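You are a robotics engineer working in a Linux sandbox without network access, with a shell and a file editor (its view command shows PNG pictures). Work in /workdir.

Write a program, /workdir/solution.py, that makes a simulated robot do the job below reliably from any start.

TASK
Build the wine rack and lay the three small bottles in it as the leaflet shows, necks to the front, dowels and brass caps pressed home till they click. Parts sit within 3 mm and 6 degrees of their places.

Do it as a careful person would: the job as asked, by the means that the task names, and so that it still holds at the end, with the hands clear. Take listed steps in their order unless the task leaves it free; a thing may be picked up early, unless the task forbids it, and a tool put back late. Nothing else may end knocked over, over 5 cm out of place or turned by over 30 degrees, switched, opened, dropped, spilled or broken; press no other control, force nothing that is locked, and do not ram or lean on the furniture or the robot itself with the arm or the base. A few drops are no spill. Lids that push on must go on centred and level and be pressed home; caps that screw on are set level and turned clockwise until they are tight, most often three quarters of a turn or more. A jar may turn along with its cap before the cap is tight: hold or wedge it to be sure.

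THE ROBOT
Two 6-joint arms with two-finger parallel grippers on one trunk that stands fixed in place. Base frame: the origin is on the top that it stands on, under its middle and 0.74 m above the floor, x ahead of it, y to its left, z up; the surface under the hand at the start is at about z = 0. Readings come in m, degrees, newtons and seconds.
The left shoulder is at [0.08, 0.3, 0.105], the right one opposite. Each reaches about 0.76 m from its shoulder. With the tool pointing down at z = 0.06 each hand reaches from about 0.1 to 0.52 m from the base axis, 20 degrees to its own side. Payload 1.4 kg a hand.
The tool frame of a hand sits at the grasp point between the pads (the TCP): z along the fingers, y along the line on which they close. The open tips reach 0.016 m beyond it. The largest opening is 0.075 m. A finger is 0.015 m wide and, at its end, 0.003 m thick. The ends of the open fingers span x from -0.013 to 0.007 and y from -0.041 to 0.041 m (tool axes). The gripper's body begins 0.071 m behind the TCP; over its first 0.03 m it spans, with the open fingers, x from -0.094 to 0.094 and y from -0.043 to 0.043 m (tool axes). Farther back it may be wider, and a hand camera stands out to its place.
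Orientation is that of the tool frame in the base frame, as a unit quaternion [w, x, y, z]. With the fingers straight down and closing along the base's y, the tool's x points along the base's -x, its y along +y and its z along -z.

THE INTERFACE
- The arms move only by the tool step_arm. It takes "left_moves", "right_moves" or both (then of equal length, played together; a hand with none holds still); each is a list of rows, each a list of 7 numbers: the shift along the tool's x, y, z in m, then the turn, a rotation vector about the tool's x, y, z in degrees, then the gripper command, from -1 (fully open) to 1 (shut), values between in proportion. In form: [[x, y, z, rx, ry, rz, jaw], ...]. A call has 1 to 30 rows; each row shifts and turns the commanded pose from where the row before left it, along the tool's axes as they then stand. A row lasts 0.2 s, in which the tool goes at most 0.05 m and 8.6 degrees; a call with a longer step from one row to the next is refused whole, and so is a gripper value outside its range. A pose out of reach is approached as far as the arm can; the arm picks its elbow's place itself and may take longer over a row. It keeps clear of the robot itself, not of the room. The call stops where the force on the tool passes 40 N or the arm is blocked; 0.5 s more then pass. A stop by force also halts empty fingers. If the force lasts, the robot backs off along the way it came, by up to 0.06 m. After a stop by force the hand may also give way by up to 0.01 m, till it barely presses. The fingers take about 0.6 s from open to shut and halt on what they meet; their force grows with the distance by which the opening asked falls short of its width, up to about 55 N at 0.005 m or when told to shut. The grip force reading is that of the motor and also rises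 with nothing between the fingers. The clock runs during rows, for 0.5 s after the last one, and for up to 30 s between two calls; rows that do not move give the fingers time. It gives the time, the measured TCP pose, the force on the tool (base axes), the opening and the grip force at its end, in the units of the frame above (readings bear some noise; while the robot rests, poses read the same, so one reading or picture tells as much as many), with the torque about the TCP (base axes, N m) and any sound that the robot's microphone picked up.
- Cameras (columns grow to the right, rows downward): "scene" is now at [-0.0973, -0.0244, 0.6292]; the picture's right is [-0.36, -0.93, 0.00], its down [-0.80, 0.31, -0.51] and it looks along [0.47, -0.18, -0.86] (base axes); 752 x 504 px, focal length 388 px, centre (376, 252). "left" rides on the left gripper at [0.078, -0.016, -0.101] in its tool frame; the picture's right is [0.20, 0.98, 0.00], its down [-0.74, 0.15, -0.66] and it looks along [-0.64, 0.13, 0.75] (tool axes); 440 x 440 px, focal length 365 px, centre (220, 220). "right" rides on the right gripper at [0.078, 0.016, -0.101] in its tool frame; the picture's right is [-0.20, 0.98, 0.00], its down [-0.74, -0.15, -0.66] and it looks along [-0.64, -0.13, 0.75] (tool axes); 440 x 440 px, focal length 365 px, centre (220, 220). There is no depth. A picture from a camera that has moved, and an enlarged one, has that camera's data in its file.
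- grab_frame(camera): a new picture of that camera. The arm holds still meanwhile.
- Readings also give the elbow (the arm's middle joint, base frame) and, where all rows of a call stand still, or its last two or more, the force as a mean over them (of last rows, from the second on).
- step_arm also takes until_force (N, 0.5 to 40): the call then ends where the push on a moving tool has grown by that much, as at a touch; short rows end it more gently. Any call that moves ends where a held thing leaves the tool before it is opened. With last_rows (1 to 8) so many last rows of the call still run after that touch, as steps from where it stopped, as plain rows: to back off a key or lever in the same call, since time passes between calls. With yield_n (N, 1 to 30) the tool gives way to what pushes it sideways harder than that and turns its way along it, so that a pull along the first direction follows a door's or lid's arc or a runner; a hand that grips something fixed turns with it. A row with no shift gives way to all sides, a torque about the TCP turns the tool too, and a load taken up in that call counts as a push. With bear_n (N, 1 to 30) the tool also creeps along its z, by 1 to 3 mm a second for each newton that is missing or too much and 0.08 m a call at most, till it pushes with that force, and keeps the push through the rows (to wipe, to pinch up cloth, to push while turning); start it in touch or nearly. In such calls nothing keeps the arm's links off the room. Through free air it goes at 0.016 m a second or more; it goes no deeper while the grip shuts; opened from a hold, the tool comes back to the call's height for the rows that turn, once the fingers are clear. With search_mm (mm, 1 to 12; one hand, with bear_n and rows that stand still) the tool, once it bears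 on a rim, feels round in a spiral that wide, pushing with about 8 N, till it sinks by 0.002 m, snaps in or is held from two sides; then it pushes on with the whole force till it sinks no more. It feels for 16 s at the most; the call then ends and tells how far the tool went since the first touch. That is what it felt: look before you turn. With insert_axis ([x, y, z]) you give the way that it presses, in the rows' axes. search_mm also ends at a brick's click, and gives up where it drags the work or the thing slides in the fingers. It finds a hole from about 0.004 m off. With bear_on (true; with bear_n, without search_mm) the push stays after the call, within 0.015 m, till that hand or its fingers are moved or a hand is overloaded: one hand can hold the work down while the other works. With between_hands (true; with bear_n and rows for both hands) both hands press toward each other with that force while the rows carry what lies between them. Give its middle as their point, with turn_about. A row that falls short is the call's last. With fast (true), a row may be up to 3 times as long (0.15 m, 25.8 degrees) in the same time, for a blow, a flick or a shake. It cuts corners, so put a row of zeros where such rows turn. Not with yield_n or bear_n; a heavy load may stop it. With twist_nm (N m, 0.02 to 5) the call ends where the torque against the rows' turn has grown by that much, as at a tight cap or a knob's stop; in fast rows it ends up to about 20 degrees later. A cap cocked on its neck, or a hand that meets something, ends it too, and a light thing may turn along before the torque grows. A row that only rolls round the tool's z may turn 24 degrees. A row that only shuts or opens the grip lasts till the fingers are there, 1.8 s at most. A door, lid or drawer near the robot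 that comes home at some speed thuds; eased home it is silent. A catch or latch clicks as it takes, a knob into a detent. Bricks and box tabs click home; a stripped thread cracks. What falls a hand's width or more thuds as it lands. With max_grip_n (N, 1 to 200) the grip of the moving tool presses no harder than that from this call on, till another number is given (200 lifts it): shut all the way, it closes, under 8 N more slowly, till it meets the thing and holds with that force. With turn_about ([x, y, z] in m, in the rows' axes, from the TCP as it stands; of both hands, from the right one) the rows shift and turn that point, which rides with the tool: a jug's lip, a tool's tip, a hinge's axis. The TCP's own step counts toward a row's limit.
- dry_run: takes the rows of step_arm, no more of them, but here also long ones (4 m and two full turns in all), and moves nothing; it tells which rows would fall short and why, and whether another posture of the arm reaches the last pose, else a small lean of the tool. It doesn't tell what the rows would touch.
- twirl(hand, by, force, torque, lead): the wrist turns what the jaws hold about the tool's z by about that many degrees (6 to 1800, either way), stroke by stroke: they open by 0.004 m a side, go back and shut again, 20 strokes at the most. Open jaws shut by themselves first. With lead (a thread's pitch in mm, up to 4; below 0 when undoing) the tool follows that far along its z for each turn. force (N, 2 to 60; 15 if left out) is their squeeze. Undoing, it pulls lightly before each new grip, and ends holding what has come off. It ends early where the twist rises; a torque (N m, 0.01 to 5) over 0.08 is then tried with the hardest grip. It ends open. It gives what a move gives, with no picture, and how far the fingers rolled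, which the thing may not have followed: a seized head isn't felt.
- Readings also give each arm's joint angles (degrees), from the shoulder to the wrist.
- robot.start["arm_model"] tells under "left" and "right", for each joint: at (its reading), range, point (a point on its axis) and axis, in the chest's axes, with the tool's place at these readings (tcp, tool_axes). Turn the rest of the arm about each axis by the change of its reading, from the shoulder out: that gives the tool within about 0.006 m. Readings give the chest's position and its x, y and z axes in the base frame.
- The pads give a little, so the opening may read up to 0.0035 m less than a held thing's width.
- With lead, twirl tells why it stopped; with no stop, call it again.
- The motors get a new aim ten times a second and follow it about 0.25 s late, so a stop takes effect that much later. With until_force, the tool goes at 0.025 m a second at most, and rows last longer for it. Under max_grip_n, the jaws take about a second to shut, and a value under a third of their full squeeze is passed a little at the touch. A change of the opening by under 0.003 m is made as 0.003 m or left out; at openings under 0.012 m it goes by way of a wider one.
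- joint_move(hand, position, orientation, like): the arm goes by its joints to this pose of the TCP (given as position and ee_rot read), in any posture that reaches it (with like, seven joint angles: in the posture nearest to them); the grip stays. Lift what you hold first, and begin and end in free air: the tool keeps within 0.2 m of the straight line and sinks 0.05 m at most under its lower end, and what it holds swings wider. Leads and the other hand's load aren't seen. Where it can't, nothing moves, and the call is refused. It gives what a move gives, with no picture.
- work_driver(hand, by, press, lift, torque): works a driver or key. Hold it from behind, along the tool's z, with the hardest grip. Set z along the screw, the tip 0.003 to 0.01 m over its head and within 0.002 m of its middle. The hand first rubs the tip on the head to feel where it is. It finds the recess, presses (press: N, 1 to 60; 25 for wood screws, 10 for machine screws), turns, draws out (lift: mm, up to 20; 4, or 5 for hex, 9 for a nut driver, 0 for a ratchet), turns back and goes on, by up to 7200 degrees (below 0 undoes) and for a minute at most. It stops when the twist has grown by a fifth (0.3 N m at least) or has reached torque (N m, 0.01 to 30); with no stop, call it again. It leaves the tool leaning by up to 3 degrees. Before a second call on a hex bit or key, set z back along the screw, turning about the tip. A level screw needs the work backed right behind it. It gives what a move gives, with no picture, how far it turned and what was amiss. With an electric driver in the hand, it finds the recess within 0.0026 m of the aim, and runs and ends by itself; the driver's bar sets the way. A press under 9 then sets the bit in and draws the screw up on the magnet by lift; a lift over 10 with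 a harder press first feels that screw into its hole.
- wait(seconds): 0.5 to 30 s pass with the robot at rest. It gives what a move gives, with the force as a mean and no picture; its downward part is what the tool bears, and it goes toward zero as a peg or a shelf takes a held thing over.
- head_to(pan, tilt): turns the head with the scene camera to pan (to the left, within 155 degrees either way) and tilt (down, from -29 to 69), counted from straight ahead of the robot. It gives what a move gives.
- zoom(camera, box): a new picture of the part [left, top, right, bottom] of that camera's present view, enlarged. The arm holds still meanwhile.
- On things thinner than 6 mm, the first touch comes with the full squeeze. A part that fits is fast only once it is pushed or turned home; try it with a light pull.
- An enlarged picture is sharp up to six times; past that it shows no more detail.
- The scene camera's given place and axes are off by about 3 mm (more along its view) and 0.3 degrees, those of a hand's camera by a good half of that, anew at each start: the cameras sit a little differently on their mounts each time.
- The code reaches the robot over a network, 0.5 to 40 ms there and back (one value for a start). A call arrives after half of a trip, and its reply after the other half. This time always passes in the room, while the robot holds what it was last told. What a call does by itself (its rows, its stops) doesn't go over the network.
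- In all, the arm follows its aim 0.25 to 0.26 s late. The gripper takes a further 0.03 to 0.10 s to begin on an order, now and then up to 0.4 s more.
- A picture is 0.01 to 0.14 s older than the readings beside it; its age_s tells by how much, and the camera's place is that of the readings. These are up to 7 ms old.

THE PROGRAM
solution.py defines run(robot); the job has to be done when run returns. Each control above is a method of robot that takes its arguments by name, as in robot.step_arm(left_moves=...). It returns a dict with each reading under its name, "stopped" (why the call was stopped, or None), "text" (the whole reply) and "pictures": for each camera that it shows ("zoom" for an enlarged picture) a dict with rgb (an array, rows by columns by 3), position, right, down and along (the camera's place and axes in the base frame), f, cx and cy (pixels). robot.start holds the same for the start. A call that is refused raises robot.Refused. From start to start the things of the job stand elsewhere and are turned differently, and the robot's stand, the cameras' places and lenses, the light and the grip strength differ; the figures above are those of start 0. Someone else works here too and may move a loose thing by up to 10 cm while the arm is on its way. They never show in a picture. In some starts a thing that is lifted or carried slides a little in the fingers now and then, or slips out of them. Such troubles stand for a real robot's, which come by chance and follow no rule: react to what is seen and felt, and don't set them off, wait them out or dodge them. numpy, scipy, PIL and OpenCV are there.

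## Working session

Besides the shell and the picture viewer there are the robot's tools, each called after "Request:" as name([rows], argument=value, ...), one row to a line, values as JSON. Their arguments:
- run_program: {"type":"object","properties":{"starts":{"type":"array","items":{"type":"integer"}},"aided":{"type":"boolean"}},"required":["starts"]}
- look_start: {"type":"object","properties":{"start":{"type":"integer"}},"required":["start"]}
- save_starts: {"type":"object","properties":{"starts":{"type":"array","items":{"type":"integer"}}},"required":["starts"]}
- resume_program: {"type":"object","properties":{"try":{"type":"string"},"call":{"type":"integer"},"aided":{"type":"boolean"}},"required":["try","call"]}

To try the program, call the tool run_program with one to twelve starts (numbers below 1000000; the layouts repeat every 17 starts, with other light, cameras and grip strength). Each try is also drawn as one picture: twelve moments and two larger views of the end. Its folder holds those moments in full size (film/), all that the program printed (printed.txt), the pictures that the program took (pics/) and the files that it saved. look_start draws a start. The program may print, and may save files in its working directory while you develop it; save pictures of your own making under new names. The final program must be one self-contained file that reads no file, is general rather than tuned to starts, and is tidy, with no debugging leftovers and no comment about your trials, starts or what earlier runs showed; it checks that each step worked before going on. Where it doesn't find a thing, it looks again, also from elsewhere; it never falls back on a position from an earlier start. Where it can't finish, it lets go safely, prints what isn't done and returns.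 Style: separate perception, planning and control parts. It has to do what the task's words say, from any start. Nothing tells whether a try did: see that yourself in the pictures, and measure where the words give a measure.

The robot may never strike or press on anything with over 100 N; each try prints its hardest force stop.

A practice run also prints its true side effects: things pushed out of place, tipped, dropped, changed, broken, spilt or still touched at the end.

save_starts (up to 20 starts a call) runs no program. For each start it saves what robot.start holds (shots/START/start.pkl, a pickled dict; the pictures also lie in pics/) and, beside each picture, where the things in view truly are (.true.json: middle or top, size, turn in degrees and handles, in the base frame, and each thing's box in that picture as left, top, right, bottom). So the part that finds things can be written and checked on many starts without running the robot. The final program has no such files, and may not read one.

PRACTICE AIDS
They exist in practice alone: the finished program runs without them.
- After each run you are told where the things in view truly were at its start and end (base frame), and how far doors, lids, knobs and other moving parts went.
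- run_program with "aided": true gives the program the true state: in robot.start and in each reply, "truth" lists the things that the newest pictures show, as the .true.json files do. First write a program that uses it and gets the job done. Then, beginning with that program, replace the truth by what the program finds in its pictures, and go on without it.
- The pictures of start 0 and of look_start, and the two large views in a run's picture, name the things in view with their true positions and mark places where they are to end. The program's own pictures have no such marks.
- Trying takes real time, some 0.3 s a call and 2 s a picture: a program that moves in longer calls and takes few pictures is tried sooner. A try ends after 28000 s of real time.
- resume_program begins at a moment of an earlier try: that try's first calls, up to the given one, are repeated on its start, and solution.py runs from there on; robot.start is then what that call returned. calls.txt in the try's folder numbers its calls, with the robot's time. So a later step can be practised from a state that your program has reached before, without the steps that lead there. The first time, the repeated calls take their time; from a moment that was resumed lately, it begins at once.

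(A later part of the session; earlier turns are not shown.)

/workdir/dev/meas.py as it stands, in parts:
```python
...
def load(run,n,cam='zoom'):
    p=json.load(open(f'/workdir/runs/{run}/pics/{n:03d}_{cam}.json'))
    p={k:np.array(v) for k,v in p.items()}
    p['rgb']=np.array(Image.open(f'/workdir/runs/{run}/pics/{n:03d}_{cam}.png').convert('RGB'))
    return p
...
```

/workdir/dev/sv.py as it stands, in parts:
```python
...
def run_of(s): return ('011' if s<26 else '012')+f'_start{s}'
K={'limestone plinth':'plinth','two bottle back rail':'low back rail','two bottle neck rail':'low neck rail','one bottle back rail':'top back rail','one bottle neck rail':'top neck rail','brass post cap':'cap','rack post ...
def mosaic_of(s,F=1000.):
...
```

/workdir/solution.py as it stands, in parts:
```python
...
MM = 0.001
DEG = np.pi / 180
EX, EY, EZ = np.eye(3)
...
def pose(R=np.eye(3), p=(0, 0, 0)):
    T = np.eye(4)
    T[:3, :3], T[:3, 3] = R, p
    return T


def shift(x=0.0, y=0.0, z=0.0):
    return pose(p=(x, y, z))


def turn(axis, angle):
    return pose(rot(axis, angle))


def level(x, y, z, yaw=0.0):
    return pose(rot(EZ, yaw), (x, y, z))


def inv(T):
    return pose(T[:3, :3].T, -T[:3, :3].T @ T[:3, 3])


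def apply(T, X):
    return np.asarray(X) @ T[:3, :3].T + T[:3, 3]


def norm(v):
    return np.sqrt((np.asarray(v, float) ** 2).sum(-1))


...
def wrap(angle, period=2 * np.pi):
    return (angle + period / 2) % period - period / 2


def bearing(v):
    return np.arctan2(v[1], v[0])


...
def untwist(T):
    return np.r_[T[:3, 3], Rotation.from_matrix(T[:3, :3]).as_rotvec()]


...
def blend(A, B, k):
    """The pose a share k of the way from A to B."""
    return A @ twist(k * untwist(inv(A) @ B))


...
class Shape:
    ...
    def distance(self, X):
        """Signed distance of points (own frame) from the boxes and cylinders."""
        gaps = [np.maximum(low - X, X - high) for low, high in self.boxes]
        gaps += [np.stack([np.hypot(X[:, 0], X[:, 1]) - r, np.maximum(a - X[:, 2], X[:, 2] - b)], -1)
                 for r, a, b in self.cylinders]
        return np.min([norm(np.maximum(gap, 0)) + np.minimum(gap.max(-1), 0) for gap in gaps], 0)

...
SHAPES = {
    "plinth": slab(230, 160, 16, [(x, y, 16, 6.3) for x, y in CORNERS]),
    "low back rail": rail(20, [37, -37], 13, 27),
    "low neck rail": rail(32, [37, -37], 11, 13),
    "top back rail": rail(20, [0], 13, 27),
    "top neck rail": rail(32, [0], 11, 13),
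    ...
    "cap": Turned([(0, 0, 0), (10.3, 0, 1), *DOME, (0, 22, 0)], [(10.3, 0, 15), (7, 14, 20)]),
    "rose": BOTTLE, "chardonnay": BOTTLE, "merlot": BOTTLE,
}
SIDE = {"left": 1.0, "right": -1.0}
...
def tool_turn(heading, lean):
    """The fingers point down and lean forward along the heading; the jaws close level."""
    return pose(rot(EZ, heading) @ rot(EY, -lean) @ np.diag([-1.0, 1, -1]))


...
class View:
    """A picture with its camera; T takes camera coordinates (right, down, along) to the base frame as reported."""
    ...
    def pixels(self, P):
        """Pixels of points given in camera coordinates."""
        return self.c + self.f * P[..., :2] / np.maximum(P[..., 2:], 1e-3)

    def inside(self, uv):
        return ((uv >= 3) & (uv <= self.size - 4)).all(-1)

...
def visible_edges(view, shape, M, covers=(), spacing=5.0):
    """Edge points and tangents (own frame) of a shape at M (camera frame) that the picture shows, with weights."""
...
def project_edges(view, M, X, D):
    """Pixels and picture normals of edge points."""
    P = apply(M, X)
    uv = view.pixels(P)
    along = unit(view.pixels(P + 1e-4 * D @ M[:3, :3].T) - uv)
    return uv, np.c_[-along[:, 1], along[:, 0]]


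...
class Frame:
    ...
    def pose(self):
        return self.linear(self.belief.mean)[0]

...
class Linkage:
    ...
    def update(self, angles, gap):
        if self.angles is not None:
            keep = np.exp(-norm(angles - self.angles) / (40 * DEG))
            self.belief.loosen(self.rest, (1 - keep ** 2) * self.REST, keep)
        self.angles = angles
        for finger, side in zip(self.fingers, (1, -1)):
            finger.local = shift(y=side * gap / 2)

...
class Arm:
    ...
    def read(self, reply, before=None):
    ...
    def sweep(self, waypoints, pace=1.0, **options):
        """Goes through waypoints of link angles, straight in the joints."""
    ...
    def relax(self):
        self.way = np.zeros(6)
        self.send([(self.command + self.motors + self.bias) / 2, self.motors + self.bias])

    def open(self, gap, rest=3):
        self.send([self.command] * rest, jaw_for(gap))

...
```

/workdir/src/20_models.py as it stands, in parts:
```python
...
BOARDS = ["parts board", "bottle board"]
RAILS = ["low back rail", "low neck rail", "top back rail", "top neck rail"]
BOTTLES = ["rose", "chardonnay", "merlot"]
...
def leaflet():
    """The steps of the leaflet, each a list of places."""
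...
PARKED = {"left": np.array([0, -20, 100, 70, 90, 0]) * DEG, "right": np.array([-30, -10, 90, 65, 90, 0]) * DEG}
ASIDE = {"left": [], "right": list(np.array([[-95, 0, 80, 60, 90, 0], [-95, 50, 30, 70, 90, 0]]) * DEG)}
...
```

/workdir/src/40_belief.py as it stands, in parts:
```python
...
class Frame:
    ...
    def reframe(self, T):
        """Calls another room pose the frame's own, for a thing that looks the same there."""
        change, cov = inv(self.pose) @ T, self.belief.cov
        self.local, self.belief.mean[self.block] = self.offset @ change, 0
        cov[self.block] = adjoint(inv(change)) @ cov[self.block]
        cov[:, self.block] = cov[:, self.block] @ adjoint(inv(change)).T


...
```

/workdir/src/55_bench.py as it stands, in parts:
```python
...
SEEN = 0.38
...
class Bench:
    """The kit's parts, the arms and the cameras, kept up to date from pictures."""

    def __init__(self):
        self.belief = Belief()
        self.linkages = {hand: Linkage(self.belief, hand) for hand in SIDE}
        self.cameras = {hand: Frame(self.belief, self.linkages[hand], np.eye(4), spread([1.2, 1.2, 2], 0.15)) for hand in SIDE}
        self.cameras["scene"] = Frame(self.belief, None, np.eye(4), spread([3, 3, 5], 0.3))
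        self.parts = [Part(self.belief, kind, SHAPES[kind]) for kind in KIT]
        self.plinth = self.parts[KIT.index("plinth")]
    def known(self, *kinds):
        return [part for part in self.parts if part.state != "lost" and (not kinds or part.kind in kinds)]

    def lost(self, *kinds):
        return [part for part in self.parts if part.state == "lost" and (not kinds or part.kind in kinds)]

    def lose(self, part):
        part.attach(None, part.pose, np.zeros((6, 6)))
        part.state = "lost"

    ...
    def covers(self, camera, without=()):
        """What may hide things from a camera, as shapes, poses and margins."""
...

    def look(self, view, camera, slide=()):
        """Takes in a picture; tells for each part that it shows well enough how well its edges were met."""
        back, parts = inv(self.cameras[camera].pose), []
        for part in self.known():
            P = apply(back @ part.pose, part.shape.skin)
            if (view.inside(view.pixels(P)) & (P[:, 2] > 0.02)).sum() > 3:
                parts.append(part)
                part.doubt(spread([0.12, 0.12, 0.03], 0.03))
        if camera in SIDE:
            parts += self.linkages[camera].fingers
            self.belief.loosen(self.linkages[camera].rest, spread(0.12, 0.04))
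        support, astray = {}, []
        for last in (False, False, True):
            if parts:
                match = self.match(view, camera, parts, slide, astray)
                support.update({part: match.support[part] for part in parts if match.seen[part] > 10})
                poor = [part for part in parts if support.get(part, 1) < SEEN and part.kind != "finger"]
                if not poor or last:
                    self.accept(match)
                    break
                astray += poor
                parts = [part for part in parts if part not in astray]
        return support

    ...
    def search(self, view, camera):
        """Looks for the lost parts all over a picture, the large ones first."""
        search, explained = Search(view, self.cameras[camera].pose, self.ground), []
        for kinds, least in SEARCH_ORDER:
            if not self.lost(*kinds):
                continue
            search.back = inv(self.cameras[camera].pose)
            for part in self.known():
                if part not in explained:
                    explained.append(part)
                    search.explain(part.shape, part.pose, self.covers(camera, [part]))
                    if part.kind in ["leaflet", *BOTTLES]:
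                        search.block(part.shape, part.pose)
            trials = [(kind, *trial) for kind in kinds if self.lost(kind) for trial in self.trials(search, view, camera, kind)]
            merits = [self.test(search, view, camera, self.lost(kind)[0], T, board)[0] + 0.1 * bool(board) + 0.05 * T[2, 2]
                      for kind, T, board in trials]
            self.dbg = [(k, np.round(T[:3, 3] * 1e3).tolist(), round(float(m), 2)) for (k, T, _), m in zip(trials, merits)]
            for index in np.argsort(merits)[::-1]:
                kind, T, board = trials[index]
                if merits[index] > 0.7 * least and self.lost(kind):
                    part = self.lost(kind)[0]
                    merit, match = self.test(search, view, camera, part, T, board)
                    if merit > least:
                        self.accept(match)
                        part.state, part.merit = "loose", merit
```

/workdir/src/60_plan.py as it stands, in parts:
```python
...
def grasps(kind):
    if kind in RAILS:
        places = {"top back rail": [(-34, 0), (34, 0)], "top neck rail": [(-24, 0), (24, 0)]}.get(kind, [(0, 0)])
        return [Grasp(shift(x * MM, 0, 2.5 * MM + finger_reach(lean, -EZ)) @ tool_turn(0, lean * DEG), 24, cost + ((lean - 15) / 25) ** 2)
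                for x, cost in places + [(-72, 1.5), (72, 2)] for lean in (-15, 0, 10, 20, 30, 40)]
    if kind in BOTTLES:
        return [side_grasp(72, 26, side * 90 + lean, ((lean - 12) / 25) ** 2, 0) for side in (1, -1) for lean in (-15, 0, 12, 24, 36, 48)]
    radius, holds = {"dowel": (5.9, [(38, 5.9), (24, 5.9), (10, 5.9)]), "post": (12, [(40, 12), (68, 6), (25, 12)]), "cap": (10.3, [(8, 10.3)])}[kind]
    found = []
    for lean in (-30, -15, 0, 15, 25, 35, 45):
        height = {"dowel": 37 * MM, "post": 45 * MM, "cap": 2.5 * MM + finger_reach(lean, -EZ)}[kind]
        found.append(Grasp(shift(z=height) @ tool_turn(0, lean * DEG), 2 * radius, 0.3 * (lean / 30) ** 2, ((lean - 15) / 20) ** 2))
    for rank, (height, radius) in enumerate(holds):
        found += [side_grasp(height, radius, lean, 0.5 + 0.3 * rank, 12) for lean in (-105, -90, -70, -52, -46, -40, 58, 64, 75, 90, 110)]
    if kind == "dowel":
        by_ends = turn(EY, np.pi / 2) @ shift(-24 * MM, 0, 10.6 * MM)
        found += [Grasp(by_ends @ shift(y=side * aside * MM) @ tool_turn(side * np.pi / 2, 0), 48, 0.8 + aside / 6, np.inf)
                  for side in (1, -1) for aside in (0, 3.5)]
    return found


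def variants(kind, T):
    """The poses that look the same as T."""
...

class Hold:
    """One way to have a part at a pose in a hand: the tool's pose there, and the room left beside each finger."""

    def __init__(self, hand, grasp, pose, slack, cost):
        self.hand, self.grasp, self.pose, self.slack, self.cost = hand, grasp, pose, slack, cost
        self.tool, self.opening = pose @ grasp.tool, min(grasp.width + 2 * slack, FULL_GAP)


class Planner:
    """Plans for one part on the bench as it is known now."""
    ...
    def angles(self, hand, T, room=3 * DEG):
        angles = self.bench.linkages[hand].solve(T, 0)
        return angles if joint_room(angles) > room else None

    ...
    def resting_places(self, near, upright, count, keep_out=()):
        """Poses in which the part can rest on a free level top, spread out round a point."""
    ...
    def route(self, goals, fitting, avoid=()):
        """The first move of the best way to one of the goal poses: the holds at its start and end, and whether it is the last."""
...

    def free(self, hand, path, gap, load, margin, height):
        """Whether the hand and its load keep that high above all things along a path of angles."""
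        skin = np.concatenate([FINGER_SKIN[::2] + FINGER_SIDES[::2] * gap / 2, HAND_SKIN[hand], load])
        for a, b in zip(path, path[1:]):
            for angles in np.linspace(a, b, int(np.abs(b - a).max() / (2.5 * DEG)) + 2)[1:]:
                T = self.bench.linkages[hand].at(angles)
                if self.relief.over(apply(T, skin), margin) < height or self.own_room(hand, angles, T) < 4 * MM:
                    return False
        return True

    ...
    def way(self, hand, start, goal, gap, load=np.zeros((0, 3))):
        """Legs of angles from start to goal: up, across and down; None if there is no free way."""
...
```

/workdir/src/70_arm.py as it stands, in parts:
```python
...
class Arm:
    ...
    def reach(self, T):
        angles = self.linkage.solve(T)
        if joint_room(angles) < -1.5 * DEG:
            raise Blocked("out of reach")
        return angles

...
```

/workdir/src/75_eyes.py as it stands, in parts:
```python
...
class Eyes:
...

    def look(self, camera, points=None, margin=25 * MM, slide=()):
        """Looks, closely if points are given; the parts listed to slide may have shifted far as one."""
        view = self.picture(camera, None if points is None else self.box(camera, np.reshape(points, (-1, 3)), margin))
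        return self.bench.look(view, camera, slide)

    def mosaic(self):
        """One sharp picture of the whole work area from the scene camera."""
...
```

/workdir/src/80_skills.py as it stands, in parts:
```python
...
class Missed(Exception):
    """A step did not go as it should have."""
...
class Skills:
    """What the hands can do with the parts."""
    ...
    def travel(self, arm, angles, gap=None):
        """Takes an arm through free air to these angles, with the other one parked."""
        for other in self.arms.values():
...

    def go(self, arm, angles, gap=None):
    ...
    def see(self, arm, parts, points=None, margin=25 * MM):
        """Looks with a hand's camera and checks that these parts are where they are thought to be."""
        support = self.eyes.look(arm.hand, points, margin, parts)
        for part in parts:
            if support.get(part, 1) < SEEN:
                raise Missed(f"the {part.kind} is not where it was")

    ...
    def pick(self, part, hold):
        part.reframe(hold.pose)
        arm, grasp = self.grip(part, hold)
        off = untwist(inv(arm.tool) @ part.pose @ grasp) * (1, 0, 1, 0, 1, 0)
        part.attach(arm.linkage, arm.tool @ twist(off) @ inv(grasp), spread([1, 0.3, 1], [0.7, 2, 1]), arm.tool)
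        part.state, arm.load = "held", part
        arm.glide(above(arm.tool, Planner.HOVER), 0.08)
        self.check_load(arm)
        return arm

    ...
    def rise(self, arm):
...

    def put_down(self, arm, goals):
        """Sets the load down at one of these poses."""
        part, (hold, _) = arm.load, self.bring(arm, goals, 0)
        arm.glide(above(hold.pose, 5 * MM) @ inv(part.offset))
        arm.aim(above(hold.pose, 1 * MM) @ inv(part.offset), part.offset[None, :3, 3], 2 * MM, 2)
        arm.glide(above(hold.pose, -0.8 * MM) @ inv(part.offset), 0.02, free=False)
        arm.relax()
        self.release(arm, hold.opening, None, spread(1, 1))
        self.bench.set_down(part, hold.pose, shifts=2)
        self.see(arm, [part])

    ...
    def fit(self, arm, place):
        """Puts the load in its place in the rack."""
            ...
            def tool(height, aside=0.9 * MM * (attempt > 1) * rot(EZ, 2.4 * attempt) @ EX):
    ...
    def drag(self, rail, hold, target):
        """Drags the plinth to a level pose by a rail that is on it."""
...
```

```bash
cd /workdir; cat > src/90_job.py <<'EOF'
# ======================================================================================
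# The job
# ======================================================================================

# Tool poses (x, y, z in m, heading and lean in degrees) from which the hands' cameras overlook the bench
OUTLOOKS = {"right": [(0.27, -0.12, 0.15, 50, 15), (0.24, -0.03, 0.16, 75, 30), (0.27, -0.26, 0.15, -30, 12)],
            "left": [(0.24, 0.2, 0.16, -30, 15), (0.32, 0.2, 0.16, -85, 15)]}


class Job:
    """Decides what to do next from the state of the bench, and mends what goes wrong."""
    MOST_TROUBLES = 20

    def __init__(self, robot):
        self.bench, self.steps = Bench(), leaflet()
        self.skills = Skills(robot, self.bench)
        self.arms, self.eyes = self.skills.arms, self.skills.eyes
        self.tried, self.troubles, self.drags = {part: [] for part in self.bench.parts}, 0, 0
        self.bench.plinth.local = turn(EZ, -135 * DEG)

    def survey(self):
        """Finds all parts with the scene camera, with the arms out of its way."""
        bench = self.bench
        for arm in self.arms.values():
            if np.abs(arm.angles - PARKED[arm.hand]).max() > 5 * DEG:
                self.skills.go(arm, PARKED[arm.hand])
        self.arms["right"].sweep([ASIDE["right"]])
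        view = self.eyes.mosaic()
        self.arms["right"].sweep([[*ASIDE["right"][-2::-1], PARKED["right"]]])
        bench.linkages["right"].angles, parked = ASIDE["right"][-1], self.arms["right"].angles
        bench.review(view, "scene")
        bench.linkages["right"].angles = parked

    def calibrate(self):
        for hand, outlooks in OUTLOOKS.items():
            arm = self.arms[hand]
            for *point, heading, lean in outlooks:
                self.skills.travel(arm, arm.reach(shift(*point) @ tool_turn(heading * DEG, lean * DEG)))
                self.eyes.look(hand)

    def facing(self):
        """The plinth's pose for building: between the boards, with its front to the robot."""
        boards = [board.pose for board in self.bench.known(*BOARDS)]
        x, y = np.mean([T[:2, 3] for T in boards], 0)
        target, now = level(x - 0.04, y, 0, np.mean([bearing(T[:, 0]) for T in boards]) - np.pi / 2), self.bench.plinth.pose
        near = norm(now[:2, 3] - target[:2, 3]) < 35 * MM and abs(bearing((inv(target) @ now)[:, 0])) < 10 * DEG
        return None if near or self.drags > 3 else target

    def carry(self, part, goals, place=None):
        """Makes the next move of a part's route to one of the goal poses; tells whether there is a route."""
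        _, start, end, last = Planner(self.bench, part).route(goals, place is not None, self.tried[part])
        if start is None:
            return False
        self.tried[part].append((start.hand, start.grasp))
        arm = self.skills.pick(part, start)
        if last and place:
            self.skills.fit(arm, place)
        else:
            self.skills.put_down(arm, [end.pose])
        return True

    def clear(self, part, keep_out):
        """Moves a loose part out of these circles."""
        goals = Planner(self.bench, part).resting_places(part.middle, True, 8, keep_out)
        return bool(goals) and self.carry(part, goals)

    def advance(self):
        """Does the next piece of work; tells whether there was any."""
        bench, plinth = self.bench, self.bench.plinth
        places = next((free for step in self.steps if (free := [place for place in step if not place.part])), None)
        if places is None:
            return False
        target = None if any(part.state == "fitted" for part in bench.known(*BOTTLES)) else self.facing()
        course = drag_course(plinth.pose, target)
        for part in bench.known("post", "cap", *RAILS):
            skin = apply(part.pose, part.shape.skin)
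            if part.state == "loose" and part.parent is not plinth and min(plinth.shape.distance(apply(inv(T), skin)).min() for T in course) < 8 * MM:
                if self.clear(part, [(T[:3, 3], 0.175) for T in (course[0], course[-1])]):
                    return True
        handles = [part for part in bench.known(*RAILS) if part.state == "fitted"]
        if target is not None and handles:
            self.drags += 1
            hold = Planner(bench, handles[0]).handle(course)
            if hold:
                self.skills.drag(handles[0], hold, target)
            return True
        if places[0].kind in ("dowel", "post", "cap"):
            places.sort(key=lambda place: -norm((plinth.pose @ place.local)[:2, 3] - (0.06, -0.3)))
        for place in places:
            home = plinth.pose @ place.local
            loose = [part for part in bench.known(place.kind) if part.state == "loose"]
            for part in sorted(loose, key=lambda part: (part.parent is not plinth, not part.upright, norm(part.middle - home[:3, 3]))):
                if self.carry(part, [home], place):
                    return True
        raise Missed(f"no way to fit a {places[0].kind}")

    def recover(self):
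        for arm in self.arms.values():
            arm.relax()
            self.skills.rise(arm)
            if arm.load:
                self.skills.put_down(arm, Planner(self.bench, arm.load).resting_places(arm.load.middle, True, 8))
        self.survey()

    def work(self):
        while self.troubles < self.MOST_TROUBLES:
            try:
                if not self.advance():
                    break
            except (Missed, Blocked) as trouble:
                print(f"Trouble: {trouble}")
                self.troubles += 1
                self.recover()
        for arm in self.arms.values():
            self.skills.go(arm, PARKED[arm.hand])


def run(robot):
    job = Job(robot)
    job.survey()
    job.calibrate()
    job.work()
EOF
python - <<'EOF'
def sub(path, old, new):
    s=open(path).read(); assert s.count(old)==1,(path,old,s.count(old)); open(path,'w').write(s.replace(old,new))
sub('/workdir/src/75_eyes.py','''margin=25 * MM, slide=()):
        """Looks, closely if points are given; the parts listed to slide may have shifted far as one."""
''','''margin=25 * MM, slide=None):
        """Looks, closely if points are given."""
''')
sub('/workdir/src/55_bench.py','''    def look(self, view, camera, slide=()):
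        """Takes in a picture; tells for each part that it shows well enough how well its edges were met."""
        back, parts = inv(self.cameras[camera].pose), []
''','''    def look(self, view, camera, slide=None):
        """Takes in a picture; tells for each part that it shows well enough how well its edges were met.

        The parts in slide (by default all that are not held) may lie far off, all by the same amount.
        """
        slide = [part for part in self.parts if part.state != "held"] if slide is None else slide
        back, parts = inv(self.cameras[camera].pose), []
''')
sub('/workdir/src/80_skills.py','self.eyes.look(arm.hand, points, margin, parts)','self.eyes.look(arm.hand, points, margin)')
s=open('/workdir/src/55_bench.py').read()
s+='''

    def review(self, view, camera):
        """Drops the parts that a picture does not show where they were, and searches it for all that are lost."""
        for _ in range(2):
            support, facing = self.look(view, camera), self.plinth.pose[:, 0]
            adrift = self.plinth.state == "lost" or support.get(self.plinth, 1) < SEEN
            for part in self.known():
                if support.get(part, 1) < SEEN and not (adrift and part.parent is self.plinth):
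                    self.lose(part)
            self.search(view, camera)
            if facing @ self.plinth.pose[:, 0] < 0:
                self.plinth.reframe(self.plinth.pose @ turn(EZ, np.pi))
            if not adrift or all(part.parent is not self.plinth for part in self.parts):
                break


'''
s=s.replace('''part.state, part.merit = "loose", merit


''','''part.state, part.merit = "loose", merit

''')
open('/workdir/src/55_bench.py','w').write(s)
sub('/workdir/src/60_plan.py','''class Hold:''','''def drag_course(start, target):
    """The plinth's poses on its way to a target, if it has one: it is shifted first and then turned."""
    if target is None:
        return [start]
    moved = shift(*target[:3, 3] - start[:3, 3]) @ start
    return [blend(start, moved, k) for k in (0, 0.5)] + [blend(moved, target, k) for k in np.linspace(0, 1, 9)]


class Hold:''')
sub('/workdir/src/60_plan.py','''    def free(self, hand''','''    def handle(self, course):
        """The hold on a fitted rail by which the plinth can be dragged farthest along a course."""
        def cost(hold):
            reached = [self.angles(hold.hand, T @ inv(course[0]) @ hold.tool, 8 * DEG) is not None for T in course]
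            return hold.cost + 8 * abs(hold.tool[2, 0]) + 30 * abs(hold.grasp.tool[0, 3]) + 3 * np.sum(~np.cumprod(reached, dtype=bool))

        kind = self.part.kind
        holds = [self.hold(hand, grasp, [T]) for hand, grasp, T in product(SIDE, grasps(kind), variants(kind, self.part.pose))]
        return min(filter(None, holds), key=cost, default=None)

    def free(self, hand''')
s=open('/workdir/src/60_plan.py').read().rstrip()+'\n\n\n';open('/workdir/src/60_plan.py','w').write(s)
s=open('/workdir/src/50_search.py').read().rstrip()+'\n\n\n';open('/workdir/src/50_search.py','w').write(s)
for f in ('10_geometry','20_models','30_pictures','40_belief','70_arm'):
    s=open(f'/workdir/src/{f}.py').read().rstrip()+'\n\n\n';open(f'/workdir/src/{f}.py','w').write(s)
EOF
cat > dev/hooks.py <<'EOF'


# ---------------- development hooks ----------------
import pickle, time, os, sys, traceback, functools, glob
np.set_printoptions(precision=1, suppress=True, linewidth=200)
NAMES = {'limestone plinth': 'plinth', 'two bottle back rail': 'low back rail', 'two bottle neck rail': 'low neck rail', 'one bottle back rail': 'top back rail', 'one bottle neck rail': 'top neck rail', 'brass post cap': 'cap', 'rack post': 'post', 'beech dowel': 'dowel', 'small rose bottle': 'rose', 'small merlot bottle': 'merlot', 'small chardonnay bottle': 'chardonnay'}
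class Dev:
    n = 0; t = 0; robot = None; depth = 0; pics = 0; truth = []; log = None; job = None; heard = []
def say(*a):
    if Dev.log is None: Dev.log = open('dev.txt', 'a')
    print('%d %.0fs' % (Dev.n, Dev.t), ' ' * Dev.depth, *a, file=Dev.log); Dev.log.flush()
class Proxy:
    def __getattr__(self, name):
        if name.startswith('__'): raise AttributeError(name)
        if name in ('start', 'Refused'): return getattr(Dev.robot, name)
        def call(**kw):
            r = getattr(Dev.robot, name)(**kw)
            Dev.n += 1; Dev.t = r.get('t', Dev.t); Dev.last = r if 't' in r else Dev.last
            if r.get('truth'): Dev.truth = r['truth']
            for l in r['text'].splitlines():
                if l.startswith('heard'): say('!!', l)
            if r.get('stopped'): say('!! stopped', r['stopped'])
            s = {k: v for k, v in r.items() if k != 'text'}; s['pictures'] = {c: {k: v for k, v in p.items() if k != 'rgb'} for c, p in r.get('pictures', {}).items()}
            with open('log.pkl', 'ab') as f: pickle.dump((Dev.n, name, kw, s), f)
            return r
        return call
def pname(p): return p.kind.replace(' rail', '').replace(' ', '_') + (str([q for q in Dev.job.bench.parts if q.kind == p.kind].index(p)) if p.kind in ('dowel', 'post', 'cap') else '')
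def short(a):
    if isinstance(a, Part): return pname(a) + str(np.round(a.middle * 1e3).astype(int))
    if isinstance(a, Hold): return 'hold(%s lean %d x %d z %d slack %.0f cost %.1f head %d)' % (a.hand, np.degrees(np.arctan2(a.grasp.tool[0, 2], -a.grasp.tool[2, 2])), a.grasp.tool[0, 3] * 1e3, a.grasp.tool[2, 3] * 1e3, a.slack * 1e3, a.cost, np.degrees(bearing(-a.tool[:, 0])))
    if isinstance(a, Arm): return a.hand
    if isinstance(a, Place): return 'place(%s %d %d)' % (a.kind, a.local[0, 3] * 1e3, a.local[1, 3] * 1e3)
    return ''
def trace(cls, name, after=None, quiet=False):
    f = getattr(cls, name)
    @functools.wraps(f)
    def g(self, *a, **k):
        if not quiet: say(name, *map(short, a))
        Dev.depth += 1
        try: r = f(self, *a, **k)
        except (Missed, Blocked) as e:
            if not getattr(e, 'said', 0): say('** ', type(e).__name__, e); e.said = 1
            raise
        finally: Dev.depth -= 1
        if after: say(' ' + name + ':', after(self, r, *a, **k))
        return r
    setattr(cls, name, g)
def rel(p):
    pl = Dev.job.bench.plinth; T = inv(pl.pose) @ p.pose
    return '%s at %s ax %s' % (pname(p), T[:3, 3] * 1e3, np.degrees(T[:2, 2]) if p.kind not in BOTTLES else np.degrees(T[[0, 2], 2])) + (' yaw %.1f' % np.degrees(wrap(bearing(T[:, 0]), np.pi)) if p.kind in RAILS else '')
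def state(arm):
    return 'F %s gap %.1f ' % (np.array(Dev.last[arm.hand + '_force']), arm.gap * 1e3) + (rel(arm.load) if arm.load else 'tool %s' % (arm.tool[:3, 3] * 1e3))
def inhand(arm):
    T = inv(arm.load.offset); return 'inhand %s lean %.1f roll %.1f' % (T[:3, 3] * 1e3, np.degrees(np.arctan2(T[0, 2], -T[2, 2])), np.degrees(T[1, 2]))
_look = Bench.look
def look(self, view, camera, slide=None):
    before = {p: p.middle for p in self.known()}; t = time.process_time()
    if Dev.keep: pickle.dump((self, camera, slide, View(view.rgb, view.f, view.c, view.T)), open('look%03d.pkl' % Dev.n, 'wb'))
    s = _look(self, view, camera, slide); t = time.process_time() - t
    out = []
    for p, v in s.items():
        if p.kind == 'finger':
            if v < .5: out.append('fin %.2f' % v)
        elif p.state == 'held' or v < .6 or norm(p.middle - before[p]) > .001 or len(s) < 6:
            out.append('%s %.2f' % (pname(p), v) + (' d%s' % ((p.middle - before[p]) * 1e3) if norm(p.middle - before[p]) > .0005 else ''))
    say('look', camera, 'f%d n%d cpu%.1f' % (view.f, len(s), t), '|'.join(out))
    im = view.rgb.copy(); back = inv(self.cameras[camera].pose)
    parts = self.known() + (self.linkages[camera].fingers if camera in SIDE else [])
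    cov = [(a, back @ b, c) for a, b, c in self.covers(camera, parts)]; Ms = [(p.shape, back @ p.pose, 0.) for p in parts]
    for i, (sh, M, _) in enumerate(Ms):
        P = apply(M, sh.skin)
        if not (view.inside(view.pixels(P)) & (P[:, 2] > .02)).any(): continue
        X, D, W = visible_edges(view, sh, M, Ms[:i] + Ms[i + 1:] + cov, 4)
        for u in np.round(project_edges(view, M, X, D)[0]).astype(int): im[u[1], u[0]] = (0, 255, 255)
    cv2.imwrite('v%03d.jpg' % Dev.n, im[..., ::-1], [cv2.IMWRITE_JPEG_QUALITY, 93, cv2.IMWRITE_JPEG_SAMPLING_FACTOR, cv2.IMWRITE_JPEG_SAMPLING_FACTOR_444])
    return s
Bench.look = look
def errors(job):
    out = []
    for q in Dev.truth:
        c = job.bench.known(NAMES.get(q['name'], '?'))
        if c:
            p = min(c, key=lambda p: norm(p.middle - q['centre'])); e = (p.middle - q['centre']) * 1e3
            if norm(e) > 4: out.append('%s %s' % (pname(p), e))
    return ' '.join(out)
for n in ('grip', 'put_down', 'thread', 'drag', 'lay'): trace(Skills, n)
trace(Skills, 'fit', lambda s, r, arm, place: rel(place.part) if place.part else 'NOT PLACED')
trace(Skills, 'seat', lambda s, r, arm, *a: state(arm), True)
trace(Skills, 'check_load', lambda s, r, arm: inhand(arm), True)
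trace(Arm, 'close', lambda s, r, *a: state(s), True)
trace(Arm, 'land', lambda s, r, *a: state(s), True)
trace(Arm, 'push', lambda s, r, *a: '%.0f ' % norm(a[2]) + state(s), True)
trace(Arm, 'haul', lambda s, r, T, *a: 'miss %s %.1fdeg ' % ((T[:3, 3] - s.tool[:3, 3]) * 1e3, np.degrees(untwist(T @ inv(s.tool))[5])) + state(s), True)
trace(Arm, 'aim', lambda s, r, *a: 'off %.1f ' % (r[1] * 1e3) + state(s), True)
trace(Job, 'survey', lambda s, r: 'lost %s ' % [p.kind for p in s.bench.lost()] + errors(s))
trace(Job, 'calibrate', lambda s, r: ' '.join('%s off %s cam %s' % (h, np.degrees(s.bench.belief.mean[s.bench.linkages[h].offsets]), s.bench.belief.mean[s.bench.cameras[h].block][:3] * 1e3) for h in SIDE))
trace(Job, 'recover')
_advance = Job.advance
class Stop(Exception): pass
def advance(self):
    tried, self.tried = self.tried, {}
    for v in self.eyes.lenses.values(): v.cache = {}; v.__dict__.pop('tone', None)
    with open('state%03d.pkl' % Dev.n, 'wb') as f: pickle.dump({'job': self, 'n': Dev.n}, f)
    self.tried = tried
    done = sum(bool(p.part) for s in self.steps for p in s)
    say('== advance', done, 'cpu %.0f' % time.process_time(), errors(self))
    if done >= CFG.get('stop', 99) or self.troubles >= CFG.get('troubles', 99): raise Stop()
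    return _advance(self)
Job.advance = advance
class Unp(pickle.Unpickler):
    def find_class(self, m, n): return globals()[n] if n in globals() and isinstance(globals()[n], type) and not m.startswith(('numpy', 'scipy')) else super().find_class(m, n)
_run = run
def run(robot):
    Dev.robot, Dev.last, Dev.keep = robot, robot.start, CFG.get('keep')
    if __name__ not in sys.modules or not hasattr(sys.modules[__name__], 'Job'):
        import types; m = types.ModuleType(__name__); m.__dict__.update(globals()); sys.modules[__name__] = m
    try:
        if robot.start.get('t', 1) > 0 and 'resume' in CFG:
            d = Unp(open(CFG['resume'], 'rb')).load(); job = Dev.job = d['job']; Dev.n = d['n']
            job.tried = {p: [] for p in job.bench.parts}; job.troubles = 0
            for p in job.bench.parts: p.shape = SHAPES[p.kind]
            if 'exec' in CFG: exec(CFG['exec'], globals(), {'job': job})
            job.work()
        else:
            init = Job.__init__
            def hooked(self, r): Dev.job = self; init(self, r)
            Job.__init__ = hooked
            _run(Proxy())
    except Stop: pass
    except Exception: say(traceback.format_exc()); print(traceback.format_exc()[-600:])
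    job = Dev.job
    print('done', sum(bool(p.part) for s in job.steps for p in s), 'troubles', job.troubles, 't', Dev.t, 'cpu %.0f' % time.process_time())
EOF
cat > dev/mk.sh <<'EOF'
#!/bin/bash
# mk.sh 'dict(stop=4)' builds the dev solution; mk.sh final builds the clean one
cd /workdir
if [ "$1" = final ]; then cat src/[1-9]*.py > solution.py; else (cat src/[1-9]*.py dev/hooks.py; echo "CFG = ${1:-dict()}") > solution.py; fi
python -m py_compile solution.py && echo built
EOF
dev/mk.sh 'dict(stop=6,troubles=2,keep=1)'; python -m pyflakes solution.py 2>/dev/null | head; df -h /workdir | tail -1
```

```text
built
/dev/vda        252G  2.0G   80G   3% /
```

```bash
cd /workdir; python - <<'EOF'
def sub(path, old, new):
    s=open(path).read(); assert s.count(old)==1,(path,old,s.count(old)); open(path,'w').write(s.replace(old,new))
sub('/workdir/src/90_job.py','''        view = self.eyes.mosaic()
        self.arms["right"].sweep([[*ASIDE["right"][-2::-1], PARKED["right"]]])
        bench.linkages["right"].angles, parked = ASIDE["right"][-1], self.arms["right"].angles
        bench.review(view, "scene")
        bench.linkages["right"].angles = parked
''','''        bench.review(self.eyes.mosaic(), "scene")
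        self.arms["right"].sweep([[*ASIDE["right"][-2::-1], PARKED["right"]]])
''')
EOF
dev/mk.sh 'dict(stop=8,troubles=2,keep=1)'
```

```text
built
```

Request:
run_program(starts=[6,7], aided=true)

```text
start 6: the program ran to its end; ended at 229 s after 188 calls; force stops 0; side effects: none; picture: runs/013_start6/film.png
truly, at the start (base frame, m): limestone plinth middle [0.199, -0.111, 0.008], turned 10.0 degrees; rack post middle [0.263, 0.218, 0.051], turned -90.0 degrees; rack post middle [0.257, 0.163, 0.051], turned -67.0 degrees; rack post middle [0.263, 0.094, 0.051], turned -90.0 degrees; rack post middle [0.263, 0.032, 0.051], turned -90.0 degrees; two bottle back rail middle [0.313, 0.125, 0.019], turned -90.0 degrees; two bottle neck rail middle [0.361, 0.125, 0.025], turned -90.0 degrees; one bottle back rail middle [0.409, 0.125, 0.019], turned -90.0 degrees; one bottle neck rail middle [0.457, 0.125, 0.025], turned -90.0 degrees; small merlot bottle middle [0.375, -0.425, 0.043], turned -90.0 degrees; small rose bottle middle [0.375, -0.505, 0.043], turned -90.0 degrees; small chardonnay bottle middle [0.375, -0.345, 0.043], turned -90.0 degrees; beech dowel middle [0.212, 0.218, 0.035], turned -90.0 degrees; brass post cap middle [0.223, -0.332, 0.02], turned -90.0 degrees; beech dowel middle [0.212, 0.156, 0.035], turned -90.0 degrees; beech dowel middle [0.212, 0.094, 0.035], turned -90.0 degrees
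truly, at the end (base frame, m): limestone plinth middle [0.199, -0.111, 0.008], turned 10.0 degrees; rack post middle [0.263, 0.218, 0.051], turned -90.0 degrees; rack post middle [0.257, 0.163, 0.051], turned -67.0 degrees; rack post middle [0.263, 0.094, 0.051], turned -90.0 degrees; rack post middle [0.263, 0.032, 0.051], turned -90.0 degrees; two bottle back rail middle [0.313, 0.125, 0.019], turned -90.0 degrees; two bottle neck rail middle [0.361, 0.125, 0.025], turned -90.0 degrees; one bottle back rail middle [0.409, 0.125, 0.019], turned -90.0 degrees; one bottle neck rail middle [0.457, 0.125, 0.025], turned -90.0 degrees; small merlot bottle middle [0.375, -0.425, 0.043], turned -90.0 degrees; small rose bottle middle [0.375, -0.505, 0.043], turned -90.0 degrees; small chardonnay bottle middle [0.375, -0.345, 0.043], turned -90.0 degrees; beech dowel middle [0.212, 0.218, 0.035], turned -90.0 degrees; brass post cap middle [0.223, -0.332, 0.02], turned -90.0 degrees; beech dowel middle [0.095, -0.068, 0.028], turned -121.0 degrees; brass post cap middle [0.223, -0.394, 0.02], turned -90.0 degrees
Trouble: the fingers did not get down to the dowel
Trouble: the fingers did not get down to the dowel
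done 3 troubles 2 t 228.7 cpu 28

start 7: the program ran to its end; ended at 87 s after 55 calls; force stops 0; side effects: none; picture: runs/013_start7/film.png
truly, at the start (base frame, m): limestone plinth middle [0.307, -0.161, 0.008], turned -91.0 degrees; rack post middle [0.263, 0.218, 0.051], turned -90.0 degrees; rack post middle [0.263, 0.156, 0.051], turned -90.0 degrees; rack post middle [0.175, 0.163, 0.042], turned 69.0 degrees; rack post middle [0.257, -0.04, 0.027], turned -179.0 degrees; two bottle back rail middle [0.313, 0.125, 0.019], turned -90.0 degrees; two bottle neck rail middle [0.361, 0.125, 0.025], turned -90.0 degrees; one bottle back rail middle [0.409, 0.125, 0.019], turned -90.0 degrees; one bottle neck rail middle [0.465, 0.188, 0.025], turned 87.0 degrees; small merlot bottle middle [0.375, -0.425, 0.043], turned -90.0 degrees; small chardonnay bottle middle [0.375, -0.345, 0.043], turned -90.0 degrees; beech dowel middle [0.212, 0.218, 0.035], turned -90.0 degrees; brass post cap middle [0.223, -0.332, 0.02], turned -90.0 degrees; beech dowel middle [0.212, 0.156, 0.035], turned -90.0 degrees; beech dowel middle [0.158, 0.099, 0.006], turned 2.0 degrees; beech dowel middle [0.212, 0.032, 0.035], turned -90.0 degrees
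truly, at the end (base frame, m): limestone plinth middle [0.307, -0.161, 0.008], turned -91.0 degrees; rack post middle [0.263, 0.218, 0.051], turned -90.0 degrees; rack post middle [0.263, 0.156, 0.051], turned -90.0 degrees; rack post middle [0.175, 0.163, 0.042], turned 69.0 degrees; rack post middle [0.147, -0.25, 0.042], turned -152.0 degrees; two bottle back rail middle [0.313, 0.125, 0.019], turned -90.0 degrees; two bottle neck rail middle [0.361, 0.125, 0.025], turned -90.0 degrees; one bottle back rail middle [0.409, 0.125, 0.019], turned -90.0 degrees; one bottle neck rail middle [0.465, 0.188, 0.025], turned 87.0 degrees; small merlot bottle middle [0.375, -0.425, 0.043], turned -90.0 degrees; small rose bottle middle [0.375, -0.505, 0.043], turned -90.0 degrees; small chardonnay bottle middle [0.375, -0.345, 0.043], turned -90.0 degrees; beech dowel middle [0.212, 0.218, 0.035], turned -90.0 degrees; brass post cap middle [0.223, -0.332, 0.02], turned -90.0 degrees; beech dowel middle [0.212, 0.156, 0.035], turned -90.0 degrees; beech dowel middle [0.158, 0.099, 0.006], turned 2.0 degrees
],
              ~~~~~~~~~~~~~~~~~~~~~^^^^^^^^^^^^^^^^^^^^^^^^^^^^^^^^^^^^^^^^^^^^^^^^^^^^^^^^^^^^^^^^^^^
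                                    like=np.insert(self.command / DEG, 2, 0).tolist()))
                                    ^^^^^^^^^^^^^^^^^^^^^^^^^^^^^^^^^^^^^^^^^^^^^^^^^^
  File "solution.py", line 2006, in call
    r = getattr(Dev.robot, name)(**kw)
           ~~~~~~~~~~~~^^
Refused: it found no way there; nothing moved

done 0 troubles 0 t 86.4 cpu 24
```

```bash
cd /workdir/runs; cut -c1-210 013_start6/dev.txt | head -120
```

```text
1 1s  survey
19 12s   look scene f1000 n0 cpu0.0 
20 35s   survey: lost [] post3 [ 3.3 -2.2 -1. ] top_back [ 2.5 -3.2  0. ] top_neck [ 2.5 -3.4 -0. ]
20 35s  calibrate
23 39s   look right f364 n9 cpu0.2 leaflet 0.96 d[-0.9 -0.2  1.5]
26 42s   look right f364 n13 cpu0.2 
29 48s   look right f364 n9 cpu0.1 
34 54s   look left f364 n13 cpu0.3 
37 58s   look left f364 n15 cpu0.2 
37 58s   calibrate: left off [-1.2 -0.3  0.2  1.3 -0.2  4. ] cam [-2.3 -0.4  0.7] right off [-2.  -0.3  2.2  3.5 -0.8  2.1] cam [-0.5  0.5 -1.3]
37 58s  == advance 0 cpu 20 top_neck [ 2.4 -3.3 -0.1] merlot [-1.5 -3.8 -0.1] rose [-1.9 -4.  -0.2]
37 58s  grip dowel3[214  30  35] hold(left lean 14 x 0 z 37 slack 9 cost 0.0 head -60)
40 63s   look left f364 n14 cpu0.2 
43 67s    close: F [-0.4  0.   3.5] gap 10.5 tool [213.4  30.5  47.5]
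45 68s   look left f364 n14 cpu0.2 dowel3 0.78 d[-0.6  0.2 -0.8]
45 68s   check_load: inhand [-1.1 -0.  37.3] lean 15.3 roll 0.2
45 68s  fit left place(dowel -95 -60)
48 71s    look left f364 n11 cpu0.1 dowel3 0.80 d[-0.3 -0.9  0.8]
48 71s    check_load: inhand [-1.3 -0.2 37.5] lean 15.3 roll 0.2
48 71s   thread left place(dowel -95 -60) 
50 73s    look left f891 n4 cpu0.0 plinth 0.96|dowel3 0.73 d[ 0.8 -0.8 -0.4]
51 73s    look scene f1918 n8 cpu0.1 
52 74s     aim: off 0.3 F [ 4.  -5.7  2.4] gap 10.5 dowel3 at [-95.6 -59.4  19. ] ax [0. 0.]
53 77s     land: F [0.6 0.2 7.3] gap 10.5 dowel3 at [-94.3 -60.9  13.8] ax [-0.2  0.4]
57 81s     aim: off 0.5 F [ 0.3  0.4 -4.2] gap 10.5 dowel3 at [-95.1 -58.8  19.1] ax [-0.1  0. ]
58 83s     land: F [ 3.8 -3.9  9.6] gap 10.5 dowel3 at [-94.3 -59.6  13.9] ax [-0.3  0.7]
61 85s    look left f886 n4 cpu0.0 plinth 0.96|dowel3 0.89 d[-0.1  0.9 -1. ]
62 85s    look scene f1918 n7 cpu0.1 
68 91s     aim: off 0.6 F [ 4.9 -6.7 -0.7] gap 10.5 dowel3 at [-95.  -58.9  13.7] ax [-0.1  0.4]
69 94s     land: F [ 2.3 -2.1  5.4] gap 10.5 dowel3 at [-95.6 -59.9   9.8] ax [0.2 0.6]
70 95s     push: 6 F [ 3.1 -5.5 10.9] gap 10.5 dowel3 at [-95.1 -60.3   5.5] ax [0.2 0.4]
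71 97s     !! heard: snap
71 97s     push: 13 F [-0.2 -1.3 11.4] gap 10.5 dowel3 at [-94.5 -60.9   0.3] ax [0.1 0.3]
72 98s    seat: F [ 0.6 -0.1  1.3] gap 10.5 dowel3 at [-95.2 -60.3   1.2] ax [0.3 0.1]
75 101s   look left f364 n10 cpu0.1 dowel3 0.89 d[ 0.6 -1.   0.1]
75 101s   fit: dowel3 at [-95.3 -59.5   1.4] ax [-0.2  0.8]
75 101s  == advance 1 cpu 22 top_back [ 2.6 -3.2 -0.1] merlot [-1.7 -3.7 -0. ] rose [-2.  -3.9 -0.2]
75 101s  grip dowel1[214  92  35] hold(right lean 14 x 0 z 37 slack 9 cost 0.0 head 74)
80 112s   look right f364 n13 cpu0.1 dowel0 0.45
83 117s    close: F [-3.8 -6.7  0.7] gap 10.5 tool [214.8  92.1  49.4]
85 118s   look right f364 n14 cpu0.1 dowel1 0.82 d[-0.4 -1.5 -2. ]
85 118s   check_load: inhand [ 2.6  0.2 40.1] lean 16.1 roll -0.1
85 118s  fit right place(dowel -95 60)
88 123s    look right f364 n9 cpu0.1 dowel1 0.91 d[2.4 2.3 0.7]
88 123s    check_load: inhand [ 2.9  0.2 40.1] lean 15.9 roll -0.2
88 123s   thread right place(dowel -95 60) 
90 124s    look right f896 n4 cpu0.0 plinth 0.93|dowel1 0.91
91 124s    look scene f1918 n5 cpu0.0 bottle_board 0.52|plinth 0.96|chardonnay 0.98|dowel1 0.88 d[-0.4 -0.2  0.6]|dowel3 0.88 d[-0.8  1.2  1.6]
93 127s     aim: off 0.5 F [-1.7  0.9  2.1] gap 10.5 dowel1 at [-95.7  59.7  19.9] ax [0.2 0.2]
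94 129s     land: F [-1.4 -0.1  6. ] gap 10.5 dowel1 at [-94.8  60.1  12.5] ax [-0.7 -0.2]
95 131s     push: 6 F [ 2.9  2.3 11.9] gap 10.5 dowel1 at [-94.1  60.1   7.6] ax [-0.6 -0. ]
96 132s     !! heard: snap
96 132s     push: 13 F [-0.5 -2.3 10.4] gap 10.5 dowel1 at [-92.5  60.2   2. ] ax [-0.6  0.2]
97 133s    seat: F [ 0.9 -2.   1.3] gap 10.5 dowel1 at [-94.4  59.3   3.6] ax [-0.2  0.3]
100 136s   look right f364 n9 cpu0.1 
100 136s   fit: dowel1 at [-94.8  59.7   3.4] ax [-0.7  0.2]
100 136s  == advance 2 cpu 24 top_back [ 2.7 -3.1 -0. ] top_neck [ 2.7 -3.4 -0.1]
100 136s  grip dowel0[214 153  35] hold(left lean 14 x 0 z 37 slack 9 cost 0.0 head -59)
105 145s   look left f364 n14 cpu0.2 
107 149s    close: F [0.5 1.1 3.1] gap 10.5 tool [214.5 153.8  46.7]
109 150s   look left f364 n13 cpu0.2 dowel0 0.77 d[-0.4 -0.4 -0.4]
109 150s   check_load: inhand [-0.5 -0.1 35.8] lean 15.5 roll -0.1
109 150s  fit left place(dowel 95 -60)
112 154s    look left f364 n6 cpu0.1 dowel0 0.73 d[ 0.3  0.4 -0.6]
112 154s    check_load: inhand [-0.8 -0.3 36.1] lean 15.4 roll -0.2
112 154s   thread left place(dowel 95 -60) 
114 155s    look left f881 n4 cpu0.0 plinth 0.96|dowel0 0.79 d[ 0.3 -0.4 -0.3]
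115 155s    look scene f1918 n0 cpu0.0 
117 158s     aim: off 0.5 F [ 2.  -0.9  3.1] gap 10.5 dowel0 at [ 95.4 -58.5  19.5] ax [-0.1 -0.3]
118 160s     land: F [1.6 0.4 6.7] gap 10.5 dowel0 at [ 95.8 -59.3  13.3] ax [-0.2  0.1]
125 167s     aim: off 0.8 F [ 0.5  0.7 -4. ] gap 10.5 dowel0 at [ 94.6 -59.1  21.2] ax [0.2 0.1]
126 169s     land: F [ 0.2 -1.2  5.1] gap 10.5 dowel0 at [ 94.5 -59.   11.6] ax [0.4 0.8]
127 171s     push: 6 F [ 0.3 -6.8 10.5] gap 10.5 dowel0 at [ 94.5 -59.3   6.8] ax [0.3 0.3]
128 173s     !! heard: snap
128 173s     push: 13 F [ 0.  -1.7 12.4] gap 10.5 dowel0 at [ 94.5 -60.2   1.9] ax [0.3 0.2]
129 174s    seat: F [ 0.8 -1.9 -0.1] gap 10.5 dowel0 at [ 94.3 -59.    2.4] ax [ 0.3 -0. ]
132 177s   look left f364 n6 cpu0.1 
132 177s   fit: dowel0 at [ 94.6 -58.8   2.1] ax [0.5 0.3]
132 177s  == advance 3 cpu 26 top_back [ 2.6 -3.1 -0. ] top_neck [ 2.5 -3.4 -0.1] dowel0 [ 1.8 -3.  -2.1]
132 177s  grip dowel2[215 216  35] hold(left lean 14 x 0 z 37 slack 9 cost 0.0 head -29)
135 181s   look left f364 n12 cpu0.1 
137 184s   **  Missed the fingers did not get down to the dowel
137 184s  recover
141 188s   survey
159 198s    look scene f1000 n23 cpu0.2 dowel0 0.85 d[-0.2  1.2  1.3]
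160 204s    survey: lost [] top_neck [ 2.5 -3.3 -0.2] rose [-2.  -3.7 -0.1]
160 204s  == advance 3 cpu 27 top_neck [ 2.5 -3.3 -0.2] rose [-2.  -3.7 -0.1]
160 204s  grip dowel2[215 216  35] hold(left lean 25 x 0 z 37 slack 9 cost 0.0 head -14)
163 207s   look left f364 n12 cpu0.1 
165 209s   **  Missed the fingers did not get down to the dowel
165 209s  recover
169 214s   survey
187 223s    look scene f1000 n23 cpu0.2 
188 229s    survey: lost [] top_neck [ 2.5 -3.3 -0.2] rose [-2.  -3.7 -0.1]
188 229s  == advance 3 cpu 28 top_neck [ 2.5 -3.3 -0.2] rose [-2.  -3.7 -0.1]
```

```bash
cd /workdir/runs; cut -c1-210 013_start7/dev.txt | head -50
```

```text
1 1s  survey
16 12s   look scene f1000 n0 cpu0.0 
17 35s   survey: lost [] 
17 35s  calibrate
20 39s   look right f364 n11 cpu0.2 post3 0.74 d[-0.6  0.   1.1]
23 42s   look right f364 n13 cpu0.1 
26 48s   look right f364 n9 cpu0.1 
31 54s   look left f364 n12 cpu0.2 
34 58s   look left f364 n14 cpu0.2 
34 58s   calibrate: left off [ 0.3 -0.3 -0.6 -1.5  0.2 -1. ] cam [ 0.3 -0.1 -3.1] right off [ 0.7  0.1 -0.8 -1.6  0.8 -1.7] cam [-1.2 -0.8  1. ]
34 58s  == advance 0 cpu 21 
34 58s  grip post3[257 -38  27] hold(right lean -40 x 5 z 40 slack 9 cost 0.2 head 90)
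39 69s   look right f364 n14 cpu0.2 
42 73s    close: F [ 0.3 -1.4  3.4] gap 22.7 tool [254.8 -35.1  31. ]
44 75s   look right f364 n14 cpu0.2 post3 0.75 d[-1.2  0.5  0.2]
44 75s   check_load: inhand [ 4.2  0.1 39.8] lean -40.5 roll -0.2
44 75s  put_down right 
47 79s    look right f364 n6 cpu0.1 post3 0.89 d[-1.5  0.8 -1.5]
47 79s    check_load: inhand [ 4.2  0.1 39.9] lean -40.4 roll -0.0
50 82s    aim: off 70.0 F [ 1.6 -0.5  2.5] gap 22.7 post3 at [  94.7 -158.7   31.5] ax [ 1.9 -1.2]
54 86s   look right f364 n6 cpu0.1 post3 0.89 d[-2.2  1.  -0. ]
54 86s  == advance 0 cpu 24 
54 86s  grip dowel2[212  34  35] hold(right lean 14 x 0 z 37 slack 9 cost 0.0 head 60)
54 86s  Traceback (most recent call last):
  File "solution.py", line 2117, in run
    _run(Proxy())
    ~~~~^^^^^^^^^
  File "solution.py", line 1989, in run
    job.work()
    ~~~~~~~~^^
  File "solution.py", line 1975, in work
    if not self.advance():
           ~~~~~~~~~~~~^^
  File "solution.py", line 2097, in advance
    return _advance(self)
  File "solution.py", line 1960, in advance
    if self.carry(part, [home], place):
       ~~~~~~~~~~^^^^^^^^^^^^^^^^^^^^^
  File "solution.py", line 1922, in carry
    arm = self.skills.pick(part, start)
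  File "solution.py", line 1712, in pick
    arm, grasp = self.grip(part, hold)
                 ~~~~~~~~~^^^^^^^^^^^^
  File "solution.py", line 2029, in g
    try: r = f(self, *a, **k)
             ~^^^^^^^^^^^^^^^
  File "solution.py", line 1690, in grip
    self.travel(arm, arm.reach(above(hold.tool, Planner.HOVER)), hold.opening)
    ~~~~~~~~~~~^^^^^^^^^^^^^^^^^^^^^^^^^^^^^^^^^^^^^^^^^^^^^^^^^^^^^^^^^^^^^^^
  File "solution.py", line 1662, in travel
```

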